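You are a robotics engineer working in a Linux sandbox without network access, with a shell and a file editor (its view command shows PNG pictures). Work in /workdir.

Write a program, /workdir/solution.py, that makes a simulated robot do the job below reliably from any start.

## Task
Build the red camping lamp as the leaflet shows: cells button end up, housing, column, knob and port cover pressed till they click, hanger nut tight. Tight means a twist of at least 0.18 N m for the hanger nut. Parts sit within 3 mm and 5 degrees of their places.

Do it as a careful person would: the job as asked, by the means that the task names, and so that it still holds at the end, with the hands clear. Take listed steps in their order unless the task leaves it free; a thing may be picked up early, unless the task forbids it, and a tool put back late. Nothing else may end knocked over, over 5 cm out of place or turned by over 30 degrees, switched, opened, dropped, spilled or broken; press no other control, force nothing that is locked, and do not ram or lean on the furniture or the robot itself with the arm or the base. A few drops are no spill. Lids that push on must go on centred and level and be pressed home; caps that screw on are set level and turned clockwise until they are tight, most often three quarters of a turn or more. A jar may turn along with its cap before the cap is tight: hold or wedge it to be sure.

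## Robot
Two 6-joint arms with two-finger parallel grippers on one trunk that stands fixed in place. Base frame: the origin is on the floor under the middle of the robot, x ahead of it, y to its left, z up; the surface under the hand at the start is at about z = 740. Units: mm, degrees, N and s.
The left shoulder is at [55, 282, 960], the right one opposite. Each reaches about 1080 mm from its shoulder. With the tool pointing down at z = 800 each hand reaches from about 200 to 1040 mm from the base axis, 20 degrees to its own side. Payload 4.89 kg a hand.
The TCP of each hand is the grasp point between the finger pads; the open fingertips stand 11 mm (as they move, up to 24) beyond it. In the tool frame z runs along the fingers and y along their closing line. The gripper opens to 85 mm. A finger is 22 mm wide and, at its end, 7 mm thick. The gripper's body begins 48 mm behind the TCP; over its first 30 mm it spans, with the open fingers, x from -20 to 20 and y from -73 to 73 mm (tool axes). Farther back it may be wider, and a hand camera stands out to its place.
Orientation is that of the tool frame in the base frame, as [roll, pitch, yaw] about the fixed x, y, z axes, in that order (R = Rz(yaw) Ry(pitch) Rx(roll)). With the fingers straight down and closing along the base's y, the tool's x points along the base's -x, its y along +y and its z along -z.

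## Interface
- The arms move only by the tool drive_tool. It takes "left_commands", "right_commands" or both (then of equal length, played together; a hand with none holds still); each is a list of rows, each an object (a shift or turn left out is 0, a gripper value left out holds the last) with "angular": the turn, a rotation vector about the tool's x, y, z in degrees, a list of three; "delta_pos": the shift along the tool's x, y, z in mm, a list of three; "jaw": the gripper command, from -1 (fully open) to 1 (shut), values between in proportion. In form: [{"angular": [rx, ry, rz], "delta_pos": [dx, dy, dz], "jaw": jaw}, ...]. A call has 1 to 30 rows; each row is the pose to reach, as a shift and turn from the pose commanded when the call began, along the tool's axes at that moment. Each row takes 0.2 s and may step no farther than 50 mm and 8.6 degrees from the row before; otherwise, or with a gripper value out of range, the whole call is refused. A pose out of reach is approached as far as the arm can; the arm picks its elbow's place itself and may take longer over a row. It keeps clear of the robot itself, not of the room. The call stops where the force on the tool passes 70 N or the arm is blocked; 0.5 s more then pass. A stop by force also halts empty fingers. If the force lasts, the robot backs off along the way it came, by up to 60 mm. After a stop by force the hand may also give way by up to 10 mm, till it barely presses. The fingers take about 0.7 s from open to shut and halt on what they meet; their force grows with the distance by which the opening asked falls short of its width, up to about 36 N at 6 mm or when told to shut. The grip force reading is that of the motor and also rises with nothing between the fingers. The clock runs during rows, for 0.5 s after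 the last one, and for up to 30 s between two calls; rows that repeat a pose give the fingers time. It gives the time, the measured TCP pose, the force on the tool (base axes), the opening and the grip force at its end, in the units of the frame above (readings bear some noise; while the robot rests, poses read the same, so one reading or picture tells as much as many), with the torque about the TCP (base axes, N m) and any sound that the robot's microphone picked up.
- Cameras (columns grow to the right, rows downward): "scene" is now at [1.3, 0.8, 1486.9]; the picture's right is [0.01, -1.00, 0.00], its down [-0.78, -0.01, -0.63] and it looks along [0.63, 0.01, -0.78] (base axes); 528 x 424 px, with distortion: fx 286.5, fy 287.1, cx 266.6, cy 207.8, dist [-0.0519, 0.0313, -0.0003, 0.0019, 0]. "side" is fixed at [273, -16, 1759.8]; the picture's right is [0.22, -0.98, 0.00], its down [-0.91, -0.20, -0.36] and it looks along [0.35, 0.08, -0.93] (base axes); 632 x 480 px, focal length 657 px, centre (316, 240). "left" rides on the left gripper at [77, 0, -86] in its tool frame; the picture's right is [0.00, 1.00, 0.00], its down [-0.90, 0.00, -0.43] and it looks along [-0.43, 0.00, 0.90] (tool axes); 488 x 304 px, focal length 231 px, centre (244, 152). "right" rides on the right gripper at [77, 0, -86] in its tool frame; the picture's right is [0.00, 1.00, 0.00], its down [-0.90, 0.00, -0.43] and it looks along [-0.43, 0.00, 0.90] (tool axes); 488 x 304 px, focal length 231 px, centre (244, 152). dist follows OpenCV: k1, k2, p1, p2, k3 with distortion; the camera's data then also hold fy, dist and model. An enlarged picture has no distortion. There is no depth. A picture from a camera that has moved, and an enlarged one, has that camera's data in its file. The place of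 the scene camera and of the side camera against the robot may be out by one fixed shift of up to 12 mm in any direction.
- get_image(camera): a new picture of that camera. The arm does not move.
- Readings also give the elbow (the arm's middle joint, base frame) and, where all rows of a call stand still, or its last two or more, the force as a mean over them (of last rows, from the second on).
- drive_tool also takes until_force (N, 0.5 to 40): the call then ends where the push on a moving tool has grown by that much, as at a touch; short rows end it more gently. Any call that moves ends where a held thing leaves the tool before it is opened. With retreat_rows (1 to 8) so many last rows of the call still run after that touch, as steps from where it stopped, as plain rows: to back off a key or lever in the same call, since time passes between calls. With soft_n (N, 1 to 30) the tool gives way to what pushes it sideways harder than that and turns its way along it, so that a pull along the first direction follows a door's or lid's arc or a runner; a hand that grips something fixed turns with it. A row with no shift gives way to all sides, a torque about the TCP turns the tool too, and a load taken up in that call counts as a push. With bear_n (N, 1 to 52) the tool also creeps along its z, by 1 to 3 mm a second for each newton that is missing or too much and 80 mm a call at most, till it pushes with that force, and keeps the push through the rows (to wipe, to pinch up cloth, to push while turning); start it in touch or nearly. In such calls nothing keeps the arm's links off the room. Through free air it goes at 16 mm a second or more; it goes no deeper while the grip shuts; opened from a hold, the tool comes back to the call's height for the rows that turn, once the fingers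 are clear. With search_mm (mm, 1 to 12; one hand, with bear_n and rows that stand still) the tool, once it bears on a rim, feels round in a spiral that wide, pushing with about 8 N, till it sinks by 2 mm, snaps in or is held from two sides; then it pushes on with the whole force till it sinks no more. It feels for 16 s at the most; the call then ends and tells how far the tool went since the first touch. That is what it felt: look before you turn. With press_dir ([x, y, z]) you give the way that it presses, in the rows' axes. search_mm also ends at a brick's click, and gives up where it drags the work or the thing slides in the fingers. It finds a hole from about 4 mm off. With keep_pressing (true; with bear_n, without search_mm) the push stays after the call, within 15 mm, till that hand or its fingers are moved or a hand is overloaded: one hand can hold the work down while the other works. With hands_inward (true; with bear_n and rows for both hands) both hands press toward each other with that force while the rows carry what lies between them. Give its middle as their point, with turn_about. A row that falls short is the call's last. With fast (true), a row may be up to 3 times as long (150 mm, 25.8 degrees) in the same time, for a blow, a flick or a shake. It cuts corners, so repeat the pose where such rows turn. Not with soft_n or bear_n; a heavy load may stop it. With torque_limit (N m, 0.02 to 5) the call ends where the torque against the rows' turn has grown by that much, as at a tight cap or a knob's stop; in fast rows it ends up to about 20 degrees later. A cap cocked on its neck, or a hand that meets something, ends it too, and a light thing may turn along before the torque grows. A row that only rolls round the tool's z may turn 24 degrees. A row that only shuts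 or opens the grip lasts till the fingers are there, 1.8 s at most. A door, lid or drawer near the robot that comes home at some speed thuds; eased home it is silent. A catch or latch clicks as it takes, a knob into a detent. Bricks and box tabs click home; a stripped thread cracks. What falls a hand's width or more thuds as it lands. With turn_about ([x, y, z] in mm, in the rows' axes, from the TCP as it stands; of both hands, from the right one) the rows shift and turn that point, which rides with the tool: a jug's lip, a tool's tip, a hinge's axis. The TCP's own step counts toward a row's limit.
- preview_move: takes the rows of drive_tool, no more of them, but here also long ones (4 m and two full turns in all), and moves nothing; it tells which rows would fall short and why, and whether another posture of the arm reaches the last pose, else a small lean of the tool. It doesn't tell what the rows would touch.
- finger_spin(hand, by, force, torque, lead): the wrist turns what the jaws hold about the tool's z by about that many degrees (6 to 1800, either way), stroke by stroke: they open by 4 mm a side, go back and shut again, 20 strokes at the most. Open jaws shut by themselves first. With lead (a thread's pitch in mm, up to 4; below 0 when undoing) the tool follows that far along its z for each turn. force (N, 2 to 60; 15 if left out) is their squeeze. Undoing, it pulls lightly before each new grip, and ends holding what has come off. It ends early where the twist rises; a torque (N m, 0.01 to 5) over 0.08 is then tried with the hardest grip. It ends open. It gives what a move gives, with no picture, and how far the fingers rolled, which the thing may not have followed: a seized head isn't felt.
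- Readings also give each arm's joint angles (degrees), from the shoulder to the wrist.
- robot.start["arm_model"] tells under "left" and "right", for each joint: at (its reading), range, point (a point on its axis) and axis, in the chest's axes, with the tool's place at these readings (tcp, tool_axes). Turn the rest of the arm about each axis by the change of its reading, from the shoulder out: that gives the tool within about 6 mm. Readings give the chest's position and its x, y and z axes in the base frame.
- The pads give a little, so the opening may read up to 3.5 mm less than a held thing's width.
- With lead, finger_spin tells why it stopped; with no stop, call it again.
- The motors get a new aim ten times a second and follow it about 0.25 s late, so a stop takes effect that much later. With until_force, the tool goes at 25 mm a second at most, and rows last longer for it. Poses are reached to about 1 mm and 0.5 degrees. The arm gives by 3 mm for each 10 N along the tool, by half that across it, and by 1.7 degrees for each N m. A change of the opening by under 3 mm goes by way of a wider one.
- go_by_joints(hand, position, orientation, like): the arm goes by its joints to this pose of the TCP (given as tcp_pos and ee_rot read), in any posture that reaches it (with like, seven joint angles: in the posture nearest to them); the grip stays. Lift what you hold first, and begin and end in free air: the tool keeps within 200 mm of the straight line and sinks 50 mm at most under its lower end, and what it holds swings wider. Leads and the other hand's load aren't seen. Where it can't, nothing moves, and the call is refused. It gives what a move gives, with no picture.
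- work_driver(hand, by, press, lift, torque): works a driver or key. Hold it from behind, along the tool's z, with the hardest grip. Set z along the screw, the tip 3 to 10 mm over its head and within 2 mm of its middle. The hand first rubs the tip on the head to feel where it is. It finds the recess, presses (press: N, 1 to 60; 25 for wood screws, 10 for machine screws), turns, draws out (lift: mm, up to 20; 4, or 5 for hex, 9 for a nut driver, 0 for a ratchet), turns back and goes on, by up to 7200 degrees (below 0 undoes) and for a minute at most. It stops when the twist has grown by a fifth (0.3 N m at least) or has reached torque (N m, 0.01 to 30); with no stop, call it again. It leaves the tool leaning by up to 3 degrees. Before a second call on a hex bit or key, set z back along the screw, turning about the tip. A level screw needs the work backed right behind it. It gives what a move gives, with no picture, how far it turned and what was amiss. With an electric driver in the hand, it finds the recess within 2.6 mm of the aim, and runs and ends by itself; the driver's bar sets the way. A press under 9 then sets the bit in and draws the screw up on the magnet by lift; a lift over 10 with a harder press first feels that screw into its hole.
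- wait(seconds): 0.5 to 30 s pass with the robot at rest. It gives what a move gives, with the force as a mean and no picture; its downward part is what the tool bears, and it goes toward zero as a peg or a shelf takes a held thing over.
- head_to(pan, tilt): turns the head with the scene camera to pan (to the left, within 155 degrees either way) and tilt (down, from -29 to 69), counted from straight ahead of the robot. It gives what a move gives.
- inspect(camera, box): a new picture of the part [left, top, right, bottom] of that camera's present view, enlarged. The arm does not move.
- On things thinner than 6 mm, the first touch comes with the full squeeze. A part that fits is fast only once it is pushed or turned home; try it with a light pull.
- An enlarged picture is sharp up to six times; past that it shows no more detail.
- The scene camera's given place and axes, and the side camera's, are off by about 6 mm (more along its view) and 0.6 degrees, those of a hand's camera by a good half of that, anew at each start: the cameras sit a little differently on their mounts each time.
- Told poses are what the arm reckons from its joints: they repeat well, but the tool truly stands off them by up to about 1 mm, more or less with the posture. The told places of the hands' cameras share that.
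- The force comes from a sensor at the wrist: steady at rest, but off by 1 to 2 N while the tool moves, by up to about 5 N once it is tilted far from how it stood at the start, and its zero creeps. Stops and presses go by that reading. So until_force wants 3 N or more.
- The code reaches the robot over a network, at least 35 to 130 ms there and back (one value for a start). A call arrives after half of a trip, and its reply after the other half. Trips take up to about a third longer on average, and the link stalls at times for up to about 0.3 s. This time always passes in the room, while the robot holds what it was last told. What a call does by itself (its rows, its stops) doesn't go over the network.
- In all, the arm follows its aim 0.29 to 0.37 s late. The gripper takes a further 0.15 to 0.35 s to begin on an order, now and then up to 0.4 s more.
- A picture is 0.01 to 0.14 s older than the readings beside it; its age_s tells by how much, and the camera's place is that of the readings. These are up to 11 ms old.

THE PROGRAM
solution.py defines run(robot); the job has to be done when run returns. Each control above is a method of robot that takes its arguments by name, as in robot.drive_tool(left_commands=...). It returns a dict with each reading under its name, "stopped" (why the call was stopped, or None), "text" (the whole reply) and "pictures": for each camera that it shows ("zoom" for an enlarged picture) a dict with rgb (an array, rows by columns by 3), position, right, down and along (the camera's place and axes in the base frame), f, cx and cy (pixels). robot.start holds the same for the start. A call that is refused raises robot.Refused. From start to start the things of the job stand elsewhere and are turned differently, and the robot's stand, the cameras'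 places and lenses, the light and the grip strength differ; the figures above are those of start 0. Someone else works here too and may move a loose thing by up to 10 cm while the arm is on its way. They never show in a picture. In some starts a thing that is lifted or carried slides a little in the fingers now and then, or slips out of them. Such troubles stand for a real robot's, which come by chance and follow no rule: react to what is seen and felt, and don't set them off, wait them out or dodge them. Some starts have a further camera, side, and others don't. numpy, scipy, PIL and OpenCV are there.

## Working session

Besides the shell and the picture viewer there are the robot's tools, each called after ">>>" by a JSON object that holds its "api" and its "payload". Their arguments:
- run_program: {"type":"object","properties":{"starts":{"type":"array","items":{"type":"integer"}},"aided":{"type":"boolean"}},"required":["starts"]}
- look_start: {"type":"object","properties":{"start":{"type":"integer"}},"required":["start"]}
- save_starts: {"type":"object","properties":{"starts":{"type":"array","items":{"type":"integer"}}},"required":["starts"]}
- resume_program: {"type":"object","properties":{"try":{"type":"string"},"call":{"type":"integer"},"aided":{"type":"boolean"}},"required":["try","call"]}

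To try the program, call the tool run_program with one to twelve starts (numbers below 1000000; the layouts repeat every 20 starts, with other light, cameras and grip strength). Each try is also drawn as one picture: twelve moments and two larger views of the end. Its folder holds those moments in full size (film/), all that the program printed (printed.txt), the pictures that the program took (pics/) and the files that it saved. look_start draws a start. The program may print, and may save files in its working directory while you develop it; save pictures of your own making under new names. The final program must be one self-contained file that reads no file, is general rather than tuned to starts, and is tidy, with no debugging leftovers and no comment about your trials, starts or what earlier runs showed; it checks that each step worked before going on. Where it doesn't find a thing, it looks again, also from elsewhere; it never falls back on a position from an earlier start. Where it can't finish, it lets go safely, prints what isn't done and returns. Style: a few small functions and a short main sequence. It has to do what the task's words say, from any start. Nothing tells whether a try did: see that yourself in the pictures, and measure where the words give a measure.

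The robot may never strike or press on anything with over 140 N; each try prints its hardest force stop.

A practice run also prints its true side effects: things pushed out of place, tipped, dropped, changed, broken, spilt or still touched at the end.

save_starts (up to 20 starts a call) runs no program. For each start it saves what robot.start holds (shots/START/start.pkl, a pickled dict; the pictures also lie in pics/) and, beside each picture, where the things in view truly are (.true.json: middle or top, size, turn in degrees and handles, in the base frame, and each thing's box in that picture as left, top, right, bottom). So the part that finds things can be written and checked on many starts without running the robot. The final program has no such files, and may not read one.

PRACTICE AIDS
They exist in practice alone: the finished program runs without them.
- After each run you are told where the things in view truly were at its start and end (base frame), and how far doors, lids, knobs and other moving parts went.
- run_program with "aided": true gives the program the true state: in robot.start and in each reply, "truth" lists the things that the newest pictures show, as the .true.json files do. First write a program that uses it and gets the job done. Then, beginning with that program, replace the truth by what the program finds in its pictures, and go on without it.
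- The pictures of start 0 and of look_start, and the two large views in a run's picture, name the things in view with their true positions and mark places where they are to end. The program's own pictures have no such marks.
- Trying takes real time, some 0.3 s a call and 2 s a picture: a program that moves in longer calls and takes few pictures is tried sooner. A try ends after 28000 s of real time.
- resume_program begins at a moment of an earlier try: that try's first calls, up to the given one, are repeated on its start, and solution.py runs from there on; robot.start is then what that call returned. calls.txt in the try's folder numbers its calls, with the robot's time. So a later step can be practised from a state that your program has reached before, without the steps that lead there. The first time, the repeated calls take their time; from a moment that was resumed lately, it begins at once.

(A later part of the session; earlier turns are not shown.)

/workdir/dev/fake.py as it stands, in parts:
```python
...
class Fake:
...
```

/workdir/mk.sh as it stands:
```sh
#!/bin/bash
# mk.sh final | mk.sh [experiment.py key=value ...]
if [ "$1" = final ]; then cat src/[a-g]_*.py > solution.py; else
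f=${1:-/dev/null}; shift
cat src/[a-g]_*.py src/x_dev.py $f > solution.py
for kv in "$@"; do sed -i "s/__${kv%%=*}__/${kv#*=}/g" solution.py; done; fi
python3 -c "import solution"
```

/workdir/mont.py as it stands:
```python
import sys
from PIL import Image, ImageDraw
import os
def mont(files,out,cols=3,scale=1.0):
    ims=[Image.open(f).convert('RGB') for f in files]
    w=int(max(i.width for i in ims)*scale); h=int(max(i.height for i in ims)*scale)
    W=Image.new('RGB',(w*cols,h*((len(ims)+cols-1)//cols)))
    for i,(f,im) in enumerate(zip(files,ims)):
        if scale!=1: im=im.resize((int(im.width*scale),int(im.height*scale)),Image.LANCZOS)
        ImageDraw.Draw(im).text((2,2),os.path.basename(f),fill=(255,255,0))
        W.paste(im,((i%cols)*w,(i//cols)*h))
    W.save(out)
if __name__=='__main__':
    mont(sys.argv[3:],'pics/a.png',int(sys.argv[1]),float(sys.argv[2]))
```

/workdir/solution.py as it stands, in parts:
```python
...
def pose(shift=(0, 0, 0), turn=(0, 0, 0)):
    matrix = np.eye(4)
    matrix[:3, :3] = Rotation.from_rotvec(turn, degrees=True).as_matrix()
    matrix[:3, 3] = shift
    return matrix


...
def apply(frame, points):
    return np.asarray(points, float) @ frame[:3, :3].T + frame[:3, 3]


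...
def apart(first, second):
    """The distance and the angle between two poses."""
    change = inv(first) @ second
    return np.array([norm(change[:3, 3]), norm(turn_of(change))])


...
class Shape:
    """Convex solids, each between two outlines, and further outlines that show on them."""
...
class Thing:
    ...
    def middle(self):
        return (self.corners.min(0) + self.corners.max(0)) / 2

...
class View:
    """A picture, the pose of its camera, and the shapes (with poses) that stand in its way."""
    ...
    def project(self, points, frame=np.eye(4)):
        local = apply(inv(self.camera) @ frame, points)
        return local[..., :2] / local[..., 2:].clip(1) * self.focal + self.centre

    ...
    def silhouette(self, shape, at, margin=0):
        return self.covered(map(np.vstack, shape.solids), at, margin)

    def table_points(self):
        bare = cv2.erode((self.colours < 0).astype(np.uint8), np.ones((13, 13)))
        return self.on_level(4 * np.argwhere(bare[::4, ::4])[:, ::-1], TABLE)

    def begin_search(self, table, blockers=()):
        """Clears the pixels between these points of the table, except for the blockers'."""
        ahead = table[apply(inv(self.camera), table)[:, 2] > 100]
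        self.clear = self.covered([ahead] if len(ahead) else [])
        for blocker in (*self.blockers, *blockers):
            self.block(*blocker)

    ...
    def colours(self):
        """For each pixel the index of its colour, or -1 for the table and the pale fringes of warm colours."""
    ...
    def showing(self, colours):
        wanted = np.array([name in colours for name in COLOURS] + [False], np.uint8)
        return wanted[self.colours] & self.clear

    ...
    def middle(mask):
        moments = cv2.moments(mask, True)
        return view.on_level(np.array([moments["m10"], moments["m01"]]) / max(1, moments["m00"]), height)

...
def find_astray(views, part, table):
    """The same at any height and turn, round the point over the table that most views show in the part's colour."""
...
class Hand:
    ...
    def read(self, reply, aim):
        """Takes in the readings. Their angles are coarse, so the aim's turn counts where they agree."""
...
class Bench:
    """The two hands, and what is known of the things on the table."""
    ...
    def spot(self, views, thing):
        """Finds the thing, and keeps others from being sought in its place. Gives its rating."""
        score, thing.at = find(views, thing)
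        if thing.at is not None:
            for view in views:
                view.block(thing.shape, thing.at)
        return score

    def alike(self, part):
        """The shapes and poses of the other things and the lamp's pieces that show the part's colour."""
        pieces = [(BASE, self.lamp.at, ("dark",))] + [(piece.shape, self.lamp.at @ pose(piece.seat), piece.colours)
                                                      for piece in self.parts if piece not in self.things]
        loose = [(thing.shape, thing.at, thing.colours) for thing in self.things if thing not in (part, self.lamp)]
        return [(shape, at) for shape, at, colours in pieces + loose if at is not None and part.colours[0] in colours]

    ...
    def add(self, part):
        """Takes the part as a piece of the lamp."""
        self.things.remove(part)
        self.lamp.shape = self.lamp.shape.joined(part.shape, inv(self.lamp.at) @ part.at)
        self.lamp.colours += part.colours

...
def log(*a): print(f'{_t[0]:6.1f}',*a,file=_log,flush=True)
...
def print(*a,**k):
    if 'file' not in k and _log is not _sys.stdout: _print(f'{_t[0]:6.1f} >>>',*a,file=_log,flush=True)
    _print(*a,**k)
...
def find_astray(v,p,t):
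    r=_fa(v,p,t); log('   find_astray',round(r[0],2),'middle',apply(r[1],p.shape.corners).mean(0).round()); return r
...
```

>>> {"api": "run_program", "payload": {"starts": [26,27], "aided": true}}

```text
start 26: the program ran to its end; ended at 1121 s after 584 calls; force stops 0; side effects: none; picture: runs/027_start26/film.png
truly, at the start (base frame, mm): lamp base middle [660.0, -35.0, 758.0], turned -90.0 degrees; green cell middle [734.0, 245.0, 773.0], turned -125.0 degrees; green cell middle [685.0, 62.0, 773.0], turned 38.0 degrees; circuit board middle [780.0, 118.0, 744.0], turned 153.0 degrees; cooling ring middle [617.0, -287.0, 746.0], turned 47.0 degrees; reflector cone middle [881.0, -328.0, 749.0], turned 7.0 degrees; white diffuser middle [768.0, -59.0, 777.0], turned 111.0 degrees; red hood middle [783.0, -196.0, 746.0], turned 54.0 degrees; red housing middle [851.0, 351.0, 772.0], turned -103.0 degrees; yellow knob middle [577.0, 59.0, 748.0], turned -10.0 degrees; port cover middle [731.0, 15.0, 748.0], turned -170.0 degrees; light column middle [664.0, -170.0, 799.0], turned -111.0 degrees; hanger nut middle [758.0, -415.0, 759.0], turned -108.0 degrees; column stand middle [664.0, -170.0, 748.0], turned -111.0 degrees; cell stand middle [655.0, 195.0, 751.0], turned -90.0 degrees
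truly, at the end (base frame, mm): lamp base middle [685.0, -41.0, 758.0], turned -78.0 degrees; green cell middle [665.0, -21.0, 778.0], turned -27.0 degrees; green cell middle [691.0, -34.0, 779.0], turned -89.0 degrees; circuit board middle [680.0, -25.0, 784.0], turned -73.0 degrees; cooling ring middle [617.0, -287.0, 746.0], turned 47.0 degrees; reflector cone middle [881.0, -328.0, 749.0], turned 7.0 degrees; white diffuser middle [768.0, -59.0, 777.0], turned 111.0 degrees; red hood middle [783.0, -196.0, 746.0], turned 54.0 degrees; red housing middle [851.0, 351.0, 772.0], turned -103.0 degrees; yellow knob middle [575.0, 84.0, 748.0], turned -67.0 degrees; port cover middle [731.0, 15.0, 748.0], turned -170.0 degrees; light column middle [664.0, -170.0, 799.0], turned -111.0 degrees; hanger nut middle [758.0, -415.0, 759.0], turned -108.0 degrees; cell stand middle [655.0, 195.0, 751.0], turned -90.0 degrees; column stand middle [664.0, -170.0, 748.0], turned -111.0 degrees
DROP first cell from 136 off 21 [([-281.0, 72.0, 33.0], 'tilt', 0, 'foot', 0), ([-209.0, 118.0, 9.0], 'tilt', 90, 'foot', -4)]
Mishap: dropped.
DROP second cell from 135 off 4 [([2.0, -20.0, 40.0], 'tilt', 79, 'foot', 22), ([-31.0, 7.0, 38.0], 'tilt', 1, 'foot', 6)]
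Mishap: dropped.
Mishap: the second cell slipped out.
Mishap: the second cell slipped out.
Mishap: stopped in row 11 (left hand): the held thing left the tool; the commanded pose is now the measured one.
Mishap: the board slipped out.
DROP board from 136 off 27 [([-102.0, 6.0, 3.0], 'tilt', 84, 'foot', -4)]
Mishap: dropped.
Mishap: the board didn't go home.
Mishap: the board didn't go home.
Mishap: the board slipped out.
Mishap: no hand can get at the board.
Mishap: no hand can get at the board.
Not mounted: board, port cover, knob, housing, column, ring, cone, diffuser, hood, nut

start 27: the program ran to its end; ended at 924 s after 500 calls; force stops 7, the hardest at 70 N; side effects: none; picture: runs/027_start27/film.png
truly, at the start (base frame, mm): lamp base middle [582.0, -44.0, 758.0], turned -1.0 degrees; green cell middle [640.0, 354.0, 773.0], turned 119.0 degrees; green cell middle [640.0, -129.0, 773.0], turned 89.0 degrees; circuit board middle [733.0, -42.0, 744.0], turned 56.0 degrees; cooling ring middle [681.0, -529.0, 746.0], turned -158.0 degrees; reflector cone middle [439.0, -368.0, 749.0], turned 177.0 degrees; white diffuser middle [455.0, -466.0, 777.0], turned -99.0 degrees; red hood middle [796.0, -347.0, 746.0], turned -108.0 degrees; red housing middle [769.0, 250.0, 772.0], turned 117.0 degrees; yellow knob middle [555.0, -187.0, 748.0], turned -35.0 degrees; port cover middle [678.0, -70.0, 748.0], turned 18.0 degrees; light column middle [635.0, -232.0, 799.0], turned -112.0 degrees; hanger nut middle [665.0, -304.0, 759.0], turned -72.0 degrees; cell stand middle [605.0, 145.0, 751.0], turned -90.0 degrees; column stand middle [635.0, -232.0, 748.0], turned -112.0 degrees; leaflet middle [891.0, -47.0, 873.0], turned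 -87.0 degrees
truly, at the end (base frame, mm): lamp base middle [582.0, -44.0, 758.0], turned -1.0 degrees; green cell middle [552.0, -36.0, 779.0], turned 2.0 degrees; green cell middle [578.0, -37.0, 779.0], turned 154.0 degrees; circuit board middle [564.0, -57.0, 778.0], turned 179.0 degrees; cooling ring middle [681.0, -529.0, 746.0], turned -158.0 degrees; reflector cone middle [439.0, -368.0, 749.0], turned 177.0 degrees; white diffuser middle [455.0, -466.0, 777.0], turned -99.0 degrees; red hood middle [796.0, -347.0, 746.0], turned -108.0 degrees; red housing middle [769.0, 250.0, 772.0], turned 117.0 degrees; yellow knob middle [537.0, -255.0, 748.0], turned -10.0 degrees; port cover middle [604.0, -29.0, 774.0], turned -1.0 degrees; light column middle [635.0, -232.0, 799.0], turned -112.0 degrees; hanger nut middle [665.0, -304.0, 759.0], turned -72.0 degrees; column stand middle [635.0, -232.0, 748.0], turned -112.0 degrees; cell stand middle [605.0, 145.0, 751.0], turned -90.0 degrees
DROP first cell from 135 off 1 [([-15.0, 4.0, 38.0], 'tilt', 84, 'foot', 22), ([59.0, -84.0, 33.0], 'tilt', 0, 'foot', 0)]
Mishap: dropped.
DROP second cell from 136 off 9 [([-30.0, 7.0, 39.0], 'tilt', 0, 'foot', 6), ([-9.0, -1.0, 59.0], 'tilt', 0, 'foot', 26)]
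Mishap: dropped.
DROP board from 137 off 8 [([-10.0, -117.0, 3.0], 'tilt', 84, 'foot', -4)]
Mishap: dropped.
DROP port cover from 136 off 18 [([22.0, 15.0, 34.0], 'tilt', 0, 'foot', 26)]
Mishap: dropped.
Mishap: stopped in row 16 (left hand): the force on the tool passed its limit at 70 N (the readings are from after the stop); the commanded pose is now the measured one.
Mishap: stopped in row 16 (left hand): the force on the tool passed its limit at 70 N (the readings are from after the stop); the commanded pose is now the measured one.
Mishap: stopped in row 16 (left hand): the force on the tool passed its limit at 70 N (the readings are from after the stop); the commanded pose is now the measured one.
Mishap: stopped in row 17 (left hand): the force on the tool passed its limit at 70 N (the readings are from after the stop); the commanded pose is now the measured one.
Mishap: stopped in row 16 (left hand): the force on the tool passed its limit at 70 N (the readings are from after the stop); the commanded pose is now the measured one.
Mishap: stopped in row 16 (left hand): the force on the tool passed its limit at 70 N (the readings are from after the stop); the commanded pose is now the measured one.
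Mishap: stopped in row 16 (left hand): the force on the tool passed its limit at 70 N (the readings are from after the stop); the commanded pose is now the measured one.
Not mounted: port cover, knob, housing, column, ring, cone, diffuser, hood, nut
```

```bash
cd /workdir && grep -v -E "move \{\}|check_lamp|  survey|set_opening.*w (8|2)[0-9]\.[0-9] *$" runs/027_start26/log.txt | sed -n '/DROP second/,$p' | cut -c1-185 | head -90
```

```text
 215.1 >>> DROP second cell from 135 off 4 [([2.0, -20.0, 40.0], 'tilt', 79, 'foot', 22), ([-31.0, 7.0, 38.0], 'tilt', 1, 'foot', 6)]
 215.1 >>> Mishap: dropped.
 253.3    find_astray 0.38 middle [667.  -5. 770.]
 253.3   astray second cell [30. -7. 30.] tilt 161.0
 270.4    recognise base [660.18 -35.8  740.52] [ -0.   -0.  -90.3] off [ 0.9 -0.4  0.5] 0.82 467
 270.4    fit find_on_lamp change [ 0.34 -1.68 -1.76] [-1.1  0.5  0.1] share 0.17 -141
 285.9       l move {'until_force': 4} [667.6  -2.1 805.4] err [ 1.1  1.  12.1] roll 60 F [ 0.1 -0.4 -0.3] Mz 0.01 w 27.5 stopped in row 17 (left hand): the force on the tool changed by
 288.4       l set_opening {} [667.5  -2.1 807. ]  roll 60 F [-0.1 -0.6  0. ] Mz 0.0 w 18.1 
 295.8 >>> Mishap: the second cell slipped out.
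 343.3    recognise base [660.33 -36.03 740.38] [  0.   -0.  -90.2] off [ 1.5 -0.6  0.4] 0.67 272
 343.3    fit find_on_lamp change [ 0.03 -0.27 -0.92] [-0.1  0.5  0.2] share 0.14 -154
 343.3   plan second cell left hand_over w 18.3 d 12.1 lean 0 cost 0.6 at [482. 111. 749.]
 356.1    recognise second cell [474.09  78.09 748.99] [ 14.7 119.8 119.8] off [ 0.7 -1.1 -0.2] 0.74 108
 360.7       l move {'until_force': 4} [482.  108.7 764.6] err [ 0.2 -0.3 -0.2] roll 82 F [-0.1  0.1  0.5] Mz 0.01 w 28.1 
 362.0       l set_opening {} [482.  108.7 764.6]  roll 82 F [0.  0.  0.4] Mz 0.01 w 18.1 
 368.8 >>> Mishap: the second cell slipped out.
 417.4    recognise base [660.25 -36.07 740.62] [  0.   -0.  -90.3] off [ 0.9 -0.6  0.6] 0.66 259
 417.4    fit find_on_lamp change [ 0.02 -0.49 -0.01] [-0.5  0.3  0.1] share 0.16 -146
 417.4   plan second cell left hand_over w 18.3 d 12.1 lean 0 cost 0.2 at [482.  69. 749.]
 427.8    recognise second cell [497.63  41.09 749.  ] [  30.  -110.1 -110.1] off [ 32.3 -56.   -0.2] 0.75 111
 427.8   plan second cell left hand_over w 18.3 d 11.9 lean 0 cost 0.2 at [481.  69. 749.]
 430.8    recognise second cell [497.73  40.95 749.02] [  30.  -110.1 -110.1] off [ 0.1 -0.1  0. ] 0.73 103
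 435.3       l move {'until_force': 4} [481.3  68.6 764.8] err [-0.3  0.2 -0.2] roll 34 F [-0.3  0.1  0.7] Mz 0.01 w 27.5 
 436.7       l set_opening {} [481.3  68.6 764.8]  roll 34 F [0.  0.2 0.5] Mz 0.01 w 18.1 
 446.0    fit check_hold change [-0.23 -0.4  -0.15] [-0.5  0.4 -0. ] share 0.8 126
 446.0    fit check_hold change [-0.27 -0.44  0.03] [-0.6  0.6 -0. ] share 0.83 138
 450.1    fit hand_over change [ 0.8  -0.44  0.98] [ 0.8  0.1 -1.1] share 0.71 132
 453.6       r move {'until_force': 4} [ 503.9  -14.4 1086. ] err [0.1 0.  0.2] roll 0 F [ 0.5  0.8 -0.5] Mz -0.04 w 30.8 
 454.9       r set_opening {} [ 503.7  -14.3 1086.1]  roll 0 F [ 0.1  1.3 -0.4] Mz -0.03 w 18.4 
 456.2       l set_opening {} [ 531.2   13.5 1067.9]  roll -50 F [ 0.2 -0.3  0.2] Mz -0.04 w 32.7 
 466.8    fit check_hold change [-0.26 -0.4   0.27] [-0.1  0.1  0.1] share 0.82 159
 466.8    fit check_hold change [-0.29 -0.55  0.57] [ 0.   0.2 -0.3] share 0.87 199
 470.5   lined up second cell gap 22.6 err [0.37 0.18] hold [ 0.57  0.09 71.64] [ 109.4 -142.8    0.1] lamp [660.34 -35.92 740.58] [  0.    0.  -90.3]
 471.9       r move {'until_force': 4} [667.7 -28.9 835.5] err [-0.   0.9 25.8] roll -67 F [ 0.3  0.3 -0.4] Mz -0.03 w 18.4 stopped in row 4 (right hand): the force on the tool changed 
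 473.9       r press {'bear_n': 10} [667.6 -29.7 817.7]  roll -68 F [-1.4  0.5  8.3] Mz 0.0 w 18.4 
 473.9   pressed second cell gap -0.0
 477.0    fit mount change [ 0.33 -2.02  1.15] [-0.6  0.1  0.1] share 0.93 221
 477.0   plan board left hand_over w 30.0 d 4.1 lean 0 cost 1.9 at [787.  86. 746.]
 486.4    recognise board [759.82  77.43 740.97] [-71.4  53.2 -59.1] off [-0.3 -1.   0.1] 0.9 327
 492.0       l move {'until_force': 4} [784.9  84.5 764.7] err [ 0.8 -0.2  0.3] roll -32 F [0.2 0.2 0.6] Mz 0.01 w 39.7 
 493.3       l set_opening {} [784.9  84.5 764.7]  roll -32 F [0.5 0.3 0.8] Mz 0.01 w 30.0 
 498.7    fit check_hold change [-0.23 -0.17 -0.21] [ 0.4  0.5 -0.3] share 0.74 204
 498.7    fit check_hold change [-0.36  0.1   0.63] [ 1.5  2.5 -1. ] share 0.77 232
 502.1 >>> Mishap: stopped in row 11 (left hand): the held thing left the tool; the commanded pose is now the measured one.
 509.9       l set_opening {} [ 469.1  384.7 1039.4]  roll 14 F [0.5 0.  0.3] Mz 0.0 w 38.9 
 509.9 >>> Mishap: the board slipped out.
 556.6    recognise base [660.47 -36.29 740.52] [  0.    0.  -90.3] off [ 0.7 -0.5  0.5] 0.66 285
 556.6    fit find_on_lamp change [-0.34 -0.16  0.2 ] [0.4 0.1 4.4] share 0.21 -262
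 556.6   plan board left hand_over w 30.0 d 4.1 lean 0 cost 1.3 at [567. 284. 746.]
 567.0    recognise board [552.42 307.72 741.  ] [ -29.   103.1 -114.5] off [-0.5 -0.3  0.1] 0.89 317
 572.8       l move {'until_force': 4} [565.8 285.8 764.3] err [ 0.1 -0.3 -0.1] roll 58 F [ 0.  -0.1  0.8] Mz 0.0 w 39.7 
 574.1       l set_opening {} [565.8 285.8 764.2]  roll 58 F [0.  0.3 0.7] Mz -0.01 w 30.0 
 579.5    fit check_hold change [-0.32  0.2  -0.12] [ 0.   0.1 -0.1] share 0.74 209
 579.5    fit check_hold change [-0.71  0.65  0.83] [ 1.1  2.3 -0.9] share 0.77 227
 583.9    fit hand_over change [-0.87  0.75 -1.47] [ 0.1  1.3 -1.1] share 0.71 245
 587.3       r move {'until_force': 4} [ 540.1   -7.4 1079.4] err [0.3 0.1 0.3] roll 47 F [ 2.7 -3.2  2.6] Mz -0.19 w 42.1 
 589.5       r set_opening {} [ 540.2   -7.8 1079.7]  roll 47 F [ 2.6 -4.6  3.4] Mz -0.18 w 30.0 
 590.9       l set_opening {} [ 508.5   11.4 1067.9]  roll 1 F [ 0.  -0.4  0.4] Mz 0.03 w 44.0 
 602.2       r set_opening {} [621.5 -34.3 939.7]  roll 24 F [ 0.3  0.2 -0.4] Mz 0.01 w 44.0 
 602.2 >>> DROP board from 136 off 27 [([-102.0, 6.0, 3.0], 'tilt', 84, 'foot', -4)]
 602.2 >>> Mishap: dropped.
 657.2    recognise base [660.18 -36.05 740.35] [  0.    0.  -90.3] off [ 0.3 -0.   0.3] 0.65 266
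 657.2    fit find_on_lamp change [-0.27  0.12  0.17] [0.7 0.1 1.8] share 0.22 -251
 657.2   plan board left set_down w 14.0 d 3.6 lean 10 cost 5.0 at [665.  65. 746.]
 667.6    recognise board [693.71  75.53 740.91] [-54.6 -79.   87.7] off [2.4 0.5 0. ] 0.88 326
 672.8       l move {'until_force': 4} [650.   59.3 771.8] err [-0.   0.3  0.2] roll -38 F [0.3 0.  0.9] Mz 0.0 w 23.2 
 674.2       l set_opening {} [650.   59.3 771.9]  roll -38 F [0.2 0.1 0.4] Mz 0.0 w 14.0 
 680.6    fit check_hold change [0.17 0.11 0.41] [-0.3 -0.5 -0.1] share 0.91 191
 680.6    fit check_hold change [ 0.33 -0.03  0.19] [-0.4 -0.7 -0.2] share 0.93 201
 683.0       l move {'until_force': 4} [ 506.3 -128.5  771.6] err [ 0.5 -0.5 35.1] roll -1 F [0.5 0.1 1.6] Mz 0.01 w 14.0 stopped in row 9 (left hand): the force on the tool changed by 
 685.5   plan board right hand_over w 30.0 d 4.0 lean 0 cost 2.0 at [ 521. -140.  746.]
 695.0    recognise board [ 541.97 -157.55  740.87] [-78.  -37.   41.1] off [-0.5  0.4 -0.3] 0.93 376
 700.5       r move {'until_force': 4} [ 522.1 -141.7  764.5] err [-0.4 -0.1  0.3] roll 56 F [ 0.3  0.2 -0.4] Mz 0.0 w 38.9 
 701.9       r set_opening {} [ 522.1 -141.7  764.4]  roll 56 F [ 0.4  0.5 -0.3] Mz 0.01 w 30.0 
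 709.4    fit check_hold change [-1.24 -0.67  0.8 ] [-1.3  1.2 -0.6] share 0.91 416
 709.4    fit check_hold change [-1.26 -0.7   0.79] [-1.6  1.1 -0.9] share 0.93 441
 714.0    fit hand_over change [-0.15  0.42 -0.38] [-0.5 -0.3 -0.6] share 0.7 266
 717.4       l move {'until_force': 4} [ 534.    14.5 1081.6] err [-0.2 -0.5  0. ] roll -49 F [0.4 0.2 0.5] Mz -0.03 w 42.1 
 719.4       l set_opening {} [ 534.    14.6 1081.6]  roll -49 F [-0.1  0.6  0.8] Mz -0.03 w 30.0 
 720.7       r set_opening {} [ 508.1  -11.7 1068.2]  roll 164 F [ 0.6  0.8 -0.9] Mz -0.05 w 44.0 
 735.4    fit check_hold change [ 0.02 -0.09  0.28] [0.1 0.1 0.1] share 0.8 379
 735.4    fit check_hold change [ 0.   -0.09  0.33] [0.1 0.1 0.1] share 0.8 380
 739.2   lined up board gap 18.6 err [-3.26  0.33] hold [-3.4   0.05 62.49] [ 127.1 -127.3   -0.1] lamp [660.41 -36.03 740.88] [  0.    0.  -90.2]
 740.3       l move {'until_force': 4} [640.8 -18.  831.5] err [ 0.4  0.2 26.6] roll -26 F [-4.  -0.5  3.2] Mz -0.07 w 30.0 stopped in row 2 (left hand): the force on the tool changed b
 742.2       l press {'bear_n': 10} [641.2 -17.8 831. ]  roll -26 F [-6.4 -0.4  9.5] Mz -0.13 w 30.0 
 759.1       l press {'bear_n': 10, 'search_mm': 3} [641.4 -17.6 826. ]  roll -22 F [-4.9  1.5 10. ] Mz -0.13 w 30.0 the left tool went since the first touch: [0.1, 0.0, -5.0]
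 759.1   pressed board gap 13.1
 759.1 >>> Mishap: the board didn't go home.
 806.8    recognise base [666.18 -38.57 740.22] [  0.   -0.  -85.8] off [1.2 0.5 0.2] 0.71 356
 806.8    fit check_hold change [-0.1  -0.27  0.11] [-0.   0.1  0. ] share 0.09 -525
```

```bash
cd /workdir && grep -E "astray|DROP|find_on|recognise" runs/027_start27/log.txt | cut -c1-170 | head -30;  sed -n '/DROP port/,$p' runs/027_start27/log.txt | cut -c1-200 | head -16
```

```text
  53.9    recognise base [581.85 -44.09 740.12] [ 0.   0.  -0.8] off [ 1.7 -0.3  0.1] 0.94 430
  62.7    recognise first cell [639.26 353.54 739.87] [ 0. -0. -0.] off [ 0.4 -0.2 -0.1] 0.89 221
  76.8 >>> DROP first cell from 135 off 1 [([-15.0, 4.0, 38.0], 'tilt', 84, 'foot', 22), ([59.0, -84.0, 33.0], 'tilt', 0, 'foot', 0)]
 113.3    find_astray 0.52 middle [566. -49. 763.]
 113.3   astray first cell [-14.  -6.  23.] tilt 136.0
 127.6    recognise base [582.09 -43.74 740.09] [-0.   0.  -0.9] off [ 1.8 -0.6  0.1] 0.83 294
 127.6    fit find_on_lamp change [ 0.32  0.45 16.68] [ 0.5  0.4 -0.1] share 0.23 -156
 153.0    recognise first cell [405.95 -40.05 749.15] [ 35.7 105.8 105.8] off [ -1.4  -1.7 -43.3] 0.83 133
 156.8    recognise first cell [405.79 -40.06 749.15] [ 35.6 105.9 105.9] off [-0.2 -0.   0. ] 0.81 104
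 211.6    recognise second cell [ 639.7  -129.31  739.87] [ 0. -0. -0.] off [ 0.8 -0.4 -0.1] 0.88 213
 224.5 >>> DROP second cell from 136 off 9 [([-30.0, 7.0, 39.0], 'tilt', 0, 'foot', 6), ([-9.0, -1.0, 59.0], 'tilt', 0, 'foot', 26)]
 264.2    find_astray 0.47 middle [570. -46. 792.]
 264.2   astray second cell [-10.  -2.  52.] tilt 7.0
 280.3    recognise base [581.93 -43.52 740.15] [-0.   0.  -1.1] off [1.6 0.4 0.2] 0.87 425
 280.3    fit find_on_lamp change [0.13 0.52 1.38] [1.1 1.3 0.2] share 0.18 -146
 311.8    recognise second cell [462.98  99.35 739.76] [-0. -0.  0.] off [-3.7 -1.3 -1.1] 0.85 204
 338.4    recognise board [709.93 -26.2  740.86] [-46.3  88.  -97.8] off [-0.6 -0.2 -0. ] 0.89 321
 375.8 >>> DROP board from 137 off 8 [([-10.0, -117.0, 3.0], 'tilt', 84, 'foot', -4)]
 432.9    recognise base [581.84 -43.72 740.14] [-0.   0.  -1.1] off [2.1 0.1 0.1] 0.88 518
 432.9    fit find_on_lamp change [ 0.16  1.26 -0.76] [1.4 0.5 0. ] share 0.22 -135
 439.4    recognise board [ 572.82 -188.69  740.73] [-83.9  -5.9   6.6] off [ 0.6 -1.1 -0.2] 0.96 401
 502.4    recognise port cover [677.76 -69.67 740.04] [ 0.  -0.  18.2] off [ 0.9 -0.   0. ] 0.96 217
 517.0 >>> DROP port cover from 136 off 18 [([22.0, 15.0, 34.0], 'tilt', 0, 'foot', 26)]
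 556.6    find_astray 0.36 middle [516. -59. 740.]
 570.2    recognise base [582.02 -43.65 740.14] [-0.   0.  -1.1] off [1.8 0.1 0.1] 0.74 383
 570.2    fit find_on_lamp change [0.59 1.03 7.23] [-0.1  2.2 -0.4] share 0.24 -144
 613.0    find_astray 0.56 middle [551. -37. 810.]
 626.5    recognise base [582.07 -43.65 740.11] [-0.   0.  -1.1] off [ 2.1 -0.1  0.1] 0.74 373
 626.5    fit find_on_lamp change [0.86 1.11 7.29] [-0.4  1.8 -0.3] share 0.21 -157
 669.4    find_astray 0.56 middle [576. -36. 812.]
 517.0 >>> DROP port cover from 136 off 18 [([22.0, 15.0, 34.0], 'tilt', 0, 'foot', 26)]
 517.0 >>> Mishap: dropped.
 556.6    find_astray 0.36 middle [516. -59. 740.]
 556.6   survey 4 leafl[890 -47] base[580 -44] stand[604 147] colum[ 635 -231] diffu[ 454 -466] housi[769 250] hood[ 796 -348] nut[ 663 -303] ring[ 680 -529] knob[ 535 -254] cone[ 439 -367] cover[971 
 570.2    recognise base [582.02 -43.65 740.14] [-0.   0.  -1.1] off [1.8 0.1 0.1] 0.74 383
 570.2    fit find_on_lamp change [0.59 1.03 7.23] [-0.1  2.2 -0.4] share 0.24 -144
 570.2   plan port cover left set_down w 12.0 d 8.2 lean 10 cost -0.7 at [971. 485. 748.]
 580.4       l move {} [928.1 482.1 895.1] err [-38.9  -3.7  41.3] roll 28 F [-2.   0.   0.4] Mz 0.06 w 21.4 stops so far: 1, the hardest at 70 N | stopped in row 16 (left hand): the force on the tool
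 580.4 >>> Mishap: stopped in row 16 (left hand): the force on the tool passed its limit at 70 N (the readings are from after the stop); the commanded pose is now the measured one.
 584.2       l move {} [ 471.7  384.4 1044.5] err [ 1.7 -0.6  4.5] roll 14 F [ 0.  -0.3  0.2] Mz 0.02 w 85.1 stops so far: 1, the hardest at 70 N
 586.5       l move {} [ 620.2  385.7 1040.3] err [0.2 0.7 0.3] roll 10 F [ 0.  -0.6  0.3] Mz 0.01 w 85.1 stops so far: 1, the hardest at 70 N
 588.8       l move {} [ 759.7  384.4 1040.5] err [-0.3 -0.6  0.5] roll 8 F [ 0.  -0.4  0. ] Mz 0.0 w 85.1 stops so far: 1, the hardest at 70 N
 591.5       l move {} [ 759.3  129.9 1041.2] err [-0.7 -0.1  1.2] roll -12 F [ 0.  -0.1  0.3] Mz 0.0 w 85.1 stops so far: 1, the hardest at 70 N
 593.7       l move {} [ 620.2  129.4 1039.1] err [ 0.2 -0.6 -0.9] roll -15 F [ 0.3 -0.5  0.3] Mz -0.01 w 85.1 stops so far: 1, the hardest at 70 N
 596.0       l move {} [ 469.6  129.7 1040.2] err [-0.4 -0.3  0.2] roll -20 F [ 0.3 -0.8  0.5] Mz 0.01 w 85.1 stops so far: 1, the hardest at 70 N
 599.1       l move {} [400.1 429.7 999.5] err [ 0.1 -0.3 -0.5] roll 25 F [ 0.2 -0.9  0.1] Mz -0.02 w 85.1 stops so far: 1, the hardest at 70 N
```

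```bash
cd /workdir && sed -n '/^ 720.7/,/^ 759.1/p' runs/027_start26/log.txt | cut -c1-200; sed -n '/^ 806.8/,$p' runs/027_start26/log.txt | grep -v -E "move \{\}|  survey" | cut -c1-170 | head -40; ls runs/027_start26/ | tr '\n' ' '
```

```text
 720.7       r set_opening {} [ 508.1  -11.7 1068.2]  roll 164 F [ 0.6  0.8 -0.9] Mz -0.05 w 44.0 
 733.9    fit check_lamp change [-0.07  0.03  0.29] [ 0. -0. -0.] share 0.62 247
 735.4    fit check_hold change [ 0.02 -0.09  0.28] [0.1 0.1 0.1] share 0.8 379
 735.4    fit check_hold change [ 0.   -0.09  0.33] [0.1 0.1 0.1] share 0.8 380
 735.4    fit check_lamp change [ 0.  0. -0.] [-0. -0. -0.] share 0.79 345
 736.9       l move {} [644.8 -18.7 849.5] err [ 2.2 -0.8 11.1] roll -26 F [ 1.7  1.3 22.9] Mz 0.01 w 30.0 
 738.1       l move {} [639.9 -18.1 831.7] err [-2.7 -0.2 -2.7] roll -26 F [-5.4  0.2 19. ] Mz -0.12 w 30.0 
 739.2       l move {} [640.4 -18.2 831.5] err [-2.2 -0.3  0.1] roll -26 F [-11.2   1.7  19.6] Mz -0.15 w 30.0 
 739.2   lined up board gap 18.6 err [-3.26  0.33] hold [-3.4   0.05 62.49] [ 127.1 -127.3   -0.1] lamp [660.41 -36.03 740.88] [  0.    0.  -90.2]
 740.3       l move {'until_force': 4} [640.8 -18.  831.5] err [ 0.4  0.2 26.6] roll -26 F [-4.  -0.5  3.2] Mz -0.07 w 30.0 stopped in row 2 (left hand): the force on the tool changed by as much as wa
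 742.2       l press {'bear_n': 10} [641.2 -17.8 831. ]  roll -26 F [-6.4 -0.4  9.5] Mz -0.13 w 30.0 
 759.1       l press {'bear_n': 10, 'search_mm': 3} [641.4 -17.6 826. ]  roll -22 F [-4.9  1.5 10. ] Mz -0.13 w 30.0 the left tool went since the first touch: [0.1, 0.0, -5.0]
 806.8    recognise base [666.18 -38.57 740.22] [  0.   -0.  -85.8] off [1.2 0.5 0.2] 0.71 356
 806.8    fit check_hold change [-0.1  -0.27  0.11] [-0.   0.1  0. ] share 0.09 -525
 806.8    fit check_hold change [12.98 -0.26  8.4 ] [ -0.  -14.5  -1.1] share 0.18 -404
 816.3    fit check_hold change [-0.21 -0.18  0.1 ] [0.1 0.1 0. ] share 0.09 -520
 816.3    fit check_hold change [ 3.75 -2.27  5.07] [ -6.3 -11.   -1.2] share 0.14 -479
 819.6       l move {'until_force': 4} [456.7 102.8 785. ] err [ 0.2  0.4 17.7] roll 6 F [ 1.2 -0.2  1.1] Mz 0.0 w 30.0 stopped in row 13 (left hand): the force on the to
 820.9       l set_opening {} [456.7 102.8 785. ]  roll 6 F [ 0.8 -0.1  0.6] Mz 0.0 w 39.7 
 822.5   plan board left None w 30.0 d 16.0 lean 0 cost -0.2 at [460. 101. 768.]
 824.3    recognise board [484.88  77.76 740.92] [-74.7 -46.   51.1] off [ 25.3 -23.3   0.9] 0.96 401
 824.3   plan board left hand_over w 30.0 d 4.1 lean 0 cost 1.5 at [460.  90. 746.]
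 829.0    recognise board [485.12  77.76 740.95] [-74.7 -46.   51.1] off [0.2 0.  0. ] 0.94 382
 834.9       l move {'until_force': 4} [462.7  89.2 764.5] err [0.2 0.  0.2] roll 2 F [0.5 0.3 0.7] Mz -0.02 w 39.7 
 836.3       l set_opening {} [462.7  89.2 764.5]  roll 2 F [ 0.6 -0.1  0.4] Mz 0.0 w 30.0 
 845.6    fit check_hold change [-0.2   0.18  0.4 ] [ 0.5  0.2 -0.2] share 0.95 453
 845.6    fit check_hold change [-0.22  0.2   0.43] [ 0.5  0.3 -0.2] share 0.95 457
 850.2    fit hand_over change [ 0.81 -0.23 -0.44] [0.2 0.1 0. ] share 0.73 274
 853.6       r move {'until_force': 4} [ 535.8  -13.6 1083.9] err [ 0.1  0.5 -0.1] roll 52 F [ 2.7 -2.   1.5] Mz 0.05 w 42.4 
 855.8       r set_opening {} [ 535.7  -13.9 1084. ]  roll 52 F [ 1.5 -3.4  2. ] Mz 0.06 w 30.0 
 857.2       l set_opening {} [ 509.    13.  1069.8]  roll -164 F [ 0.4 -1.   0.4] Mz 0.02 w 44.0 
 870.3    fit check_lamp change [-0.08 -0.01  0.26] [-0. -0. -0.] share 0.68 397
 871.8    fit check_hold change [ 2.93  0.34 -0.26] [ 0.2 -2.8  0.2] share 0.79 364
 871.8    fit check_hold change [ 3.3   0.4  -0.92] [ 0.2 -2.6  0.3] share 0.8 381
 871.8    fit check_lamp change [-0.  0.  0.] [-0.  0.  0.] share 0.73 278
 875.6   lined up board gap 19.4 err [-0.67  0.27] hold [-6.02 -0.03 63.26] [-125.6  126.1   -3.1] lamp [666.54 -38.58 740.7 ] [ -0.   -0.  -85.8]
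 876.6       r move {'until_force': 4} [647.8 -21.7 832.2] err [ 0.5 -0.1 26.5] roll 19 F [-2.2 -0.2 -0.4] Mz -0.03 w 30.0 stopped in row 2 (right hand): the force on the
 878.6       r press {'bear_n': 10} [648.4 -21.9 831.7]  roll 19 F [-6.   0.5 10.3] Mz -0.08 w 30.0 
 895.5       r press {'bear_n': 10, 'search_mm': 3} [645.3 -20.9 827.7]  roll 23 F [ 2.8 -0.3  8.3] Mz -0.01 w 30.0 the right tool went since the first touch: [-3.1, 0.8,
 895.5   pressed board gap 14.2
 895.5 >>> Mishap: the board didn't go home.
 948.4    recognise base [678.31 -43.74 740.12] [  0.   -0.  -79.9] off [0.8 0.1 0.1] 0.74 317
 948.4    fit check_hold change [ 0.32 -0.2   0.57] [-0.   0.1 -0. ] share 0.06 -573
 948.4    fit check_hold change [12.55  0.4   8.16] [  1.1 -14.1  -1.4] share 0.24 -350
 958.2    fit check_hold change [ 0.23 -0.05  0.47] [-0.1  0.2 -0. ] share 0.07 -559
 958.2    fit check_hold change [ 9.06  5.08 11.32] [  7.6 -12.4  -1.5] share 0.27 -319
 961.6       r move {'until_force': 4} [516.2 -22.1 784.3] err [ 0.   0.  16.5] roll -1 F [0.3 0.4 0.4] Mz -0.02 w 30.0 stopped in row 13 (right hand): the force on the t
 962.9       r set_opening {} [516.1 -22.2 784.3]  roll -1 F [-0.1  0.4 -0.2] Mz -0.02 w 38.9 
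 964.4   plan board right None w 30.0 d 16.0 lean 3 cost 0.1 at [520. -20. 768.]
 966.2    recognise board [550.25  -2.99 740.92] [-49.9 -84.3  93.6] off [28.5 16.5  0.8] 0.96 403
 966.2   plan board right hand_over w 30.0 d 4.1 lean 0 cost 1.7 at [526. -16. 746.]
 971.0    recognise board [550.23  -3.08 741.07] [-49.9 -84.3  93.6] off [-0.  -0.1  0.1] 0.91 363
calls.txt film film.png log.txt pics printed.txt solution.py survey01.pkl survey02.pkl survey03.pkl survey04.pkl survey05.pkl survey06.pkl survey07.pkl survey08.pkl survey09.pkl survey10.pkl v001_rec_base.jpg v002_rec_cell.jpg v003_drop_cell.jpg v004_rec_base.jpg v005_find_on_lamp.jpg v006_rec_cell.jpg v007_rec_cell.jpg v008_check_hold.jpg v009_check_hold.jpg v010_hand_over.jpg v011_check_lamp.jpg v012_check_hold.jpg v013_check_hold.jpg v014_check_lamp.jpg v015_mount.jpg v016_rec_cell.jpg v017_drop_cell.jpg v018_rec_base.jpg v019_find_on_lamp.jpg v020_rec_base.jpg v021_find_on_lamp.jpg v022_rec_cell.jpg v023_rec_base.jpg v024_find_on_lamp.jpg v025_rec_cell.jpg v026_rec_cell.jpg v027_check_hold.jpg v028_check_hold.jpg v029_hand_over.jpg v030_check_lamp.jpg v031_check_hold.jpg v032_check_hold.jpg v033_check_lamp.jpg v034_mount.jpg v035_rec_board.jpg v036_check_hold.jpg v037_check_hold.jpg v038_rec_base.jpg v039_find_on_lamp.jpg v040_rec_board.jpg v041_check_hold.jpg v042_check_hold.jpg v043_hand_over.jpg v044_drop_board.jpg v045_rec_base.jpg v046_find_on_lamp.jpg v047_rec_board.jpg v048_check_hold.jpg v049_check_hold.jpg v050_rec_board.jpg v051_check_hold.jpg v052_check_hold.jpg v053_hand_over.jpg v054_check_lamp.jpg v055_check_hold.jpg v056_check_hold.jpg v057_check_lamp.jpg v058_rec_base.jpg v059_check_hold.jpg v060_check_hold.jpg v061_check_hold.jpg v062_check_hold.jpg v063_rec_board.jpg v064_rec_board.jpg v065_check_hold.jpg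 v066_check_hold.jpg v067_hand_over.jpg v068_check_lamp.jpg v069_check_hold.jpg v070_check_hold.jpg v071_check_lamp.jpg v072_rec_base.jpg v073_check_hold.jpg v074_check_hold.jpg v075_check_hold.jpg v076_check_hold.jpg v077_rec_board.jpg v078_rec_board.jpg v079_check_hold.jpg v080_check_hold.jpg v081_hand_over.jpg v082_check_lamp.jpg v083_check_hold.jpg v084_check_hold.jpg v085_check_lamp.jpg v086_rec_base.jpg v087_find_on_lamp.jpg v088_rec_base.jpg v089_find_on_lamp.jpg 
```

```bash
cd /workdir/runs/027_start26 && cd /workdir && python3 mont.py 3 .85 runs/027_start26/v0{54,55,57,58,70,71}_*.jpg
```

```text
(no output)
```

View /workdir/pics/a.png

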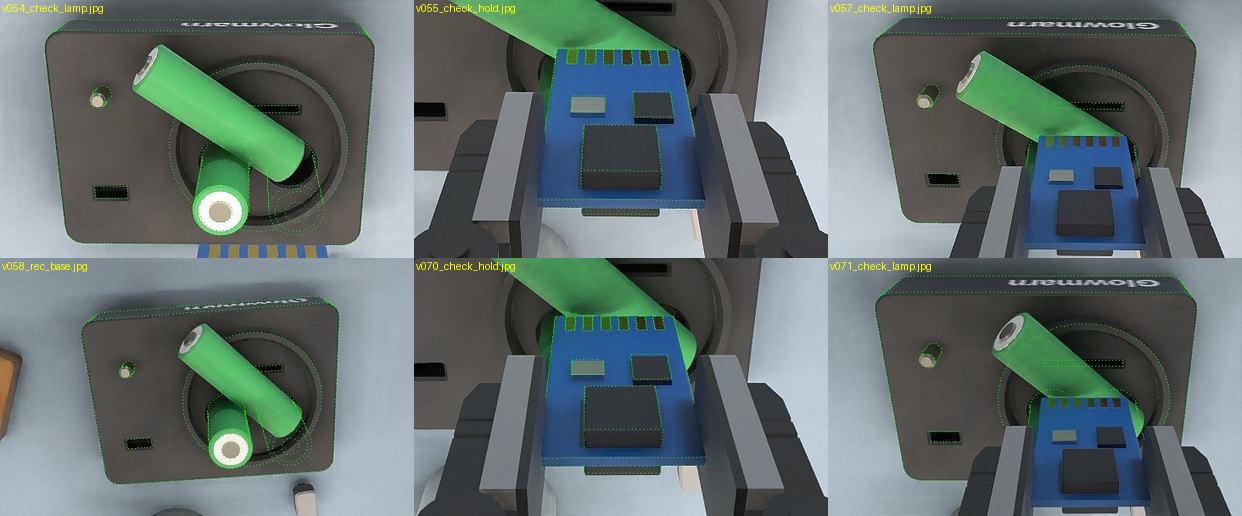

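```bash
cd /workdir && cat > dev/t_stray.py <<'EOF'
import sys,pickle,re,time,glob; sys.path[:0]=['/workdir','/workdir/dev']
import solution as S, numpy as np, cv2, fake
np.set_printoptions(suppress=True,linewidth=200)
def nums(s): return [float(x) for x in re.findall(r'-?\d+\.?\d*(?:e[-+]?\d+)?',s)]
def load(run,n):
    d=pickle.load(open(f'/workdir/runs/{run}/survey{n:02d}.pkl','rb'))
    views=[S.View(p,c,[(S.Shape(so),a) for so,a in bl]) for p,c,bl in d['views']]
    L=open(f'/workdir/runs/{run}/log.txt').read().split('\n')
    i=[k for k,l in enumerate(L) if f' survey {n} ' in l][-1]
    c=[l for l in L[i:] if 'recognise base' in l]+[l for l in L[:i] if 'recognise base' in l][::-1]
    v=nums(c[0][7:]); lamp=S.pose(v[:3],v[3:6])
    drop=[l for l in L[:i] if 'DROP' in l]
    b=S.Bench(fake.Fake(0)); b.lamp.at=lamp
    for p in b.parts:
        if p.name==d['part']: break
        p.at=lamp@S.pose(p.seat); b.add(p)
    p.touched=True
    return b,p,views,lamp,drop[-1][11:] if drop else ''
def show(views,masks,shape,at,name,centre):
    ims=[]
    for v,m in zip(views,masks):
        u=v.project(centre).round().astype(int)
        if not(20<u[0]<468 and 20<u[1]<284): continue
        im=v.rgb.astype(np.uint8).copy(); im2=(im*.5).astype(np.uint8); im2[v.clear==0]//=4; im2[m>0]=(255,0,255)
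        for c in cv2.findContours(v.silhouette(shape,at),cv2.RETR_EXTERNAL,cv2.CHAIN_APPROX_NONE)[0]: im2[c[:,0,1],c[:,0,0]]=(0,255,0)
        ims.append(np.vstack([cv2.resize(cv2.getRectSubPix(x,(110,110),tuple(map(float,u))),None,fx=1.6,fy=1.6) for x in(im,im2)]))
    ims=(ims+[ims[0]*0]*7)[:7]
    cv2.imwrite(name,np.hstack(ims)[...,::-1])
if __name__=='__main__':
  for k,a in enumerate(sys.argv[1:]):
    run,n=a.split(':'); b,p,views,lamp,drop=load(run,int(n))
    table=np.vstack([v.table_points() for v in views])
    for v in views: v.begin_search(table)
    sc={t:b.spot(views,t) for t in b.things}
    print(a,drop[:150]); print('   table score',round(sc[p],2),p.at is not None and p.middle.round(),'others min',min(round(s,2) for t,s in sc.items() if t is not p),'lamp off',S.apart(lamp,b.lamp.at).round())
    b.lamp.at=lamp
    for v in views: v.begin_search(table,b.alike(p))
    t0=time.time(); s,at=S.find_astray(views,p,table); p.at=at
    print('   astray',round(s,2),S.apply(S.inv(lamp),p.middle).round(),'tilt',np.degrees(np.arccos(at[2,2])).round(),'cpu',round(time.time()-t0,1))
    show(views,[v.showing(p.colours[:1]) for v in views],p.shape,at,f'/tmp/st{k}.png',S.apply(lamp,(0,0,40)))
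EOF
./mk.sh final; python3 dev/t_stray.py 027_start26:2 027_start27:1 027_start27:2 027_start27:4 && python3 mont.py 1 1 /tmp/st[0-3].png
```

```text
027_start26:2 DROP second cell from 135 off 4 [([2.0, -20.0, 40.0], 'tilt', 79, 'foot', 22), ([-31.0, 7.0, 38.0], 'tilt', 1, 'foot', 6)]
   table score 0.2 False others min 0.68 lamp off [  1. 180.]
   astray 0.61 [  3. -21.  43.] tilt 110.0 cpu 1.1
027_start27:1 DROP first cell from 135 off 1 [([-15.0, 4.0, 38.0], 'tilt', 84, 'foot', 22), ([59.0, -84.0, 33.0], 'tilt', 0, 'foot', 0)]
   table score 0.2 False others min 0.56 lamp off [2. 1.]
   astray 0.52 [-16.  -6.  23.] tilt 136.0 cpu 0.9
027_start27:2 DROP second cell from 136 off 9 [([-30.0, 7.0, 39.0], 'tilt', 0, 'foot', 6), ([-9.0, -1.0, 59.0], 'tilt', 0, 'foot', 26)]
   table score 0.2 False others min 0.56 lamp off [2. 1.]
   astray 0.48 [-8. -1. 43.] tilt 177.0 cpu 0.9
027_start27:4 DROP port cover from 136 off 18 [([22.0, 15.0, 34.0], 'tilt', 0, 'foot', 26)]
   table score 0.49 [971. 485. 748.] others min 0.55 lamp off [2. 0.]
   astray 0.36 [-65. -19.  -0.] tilt 115.0 cpu 0.7
```

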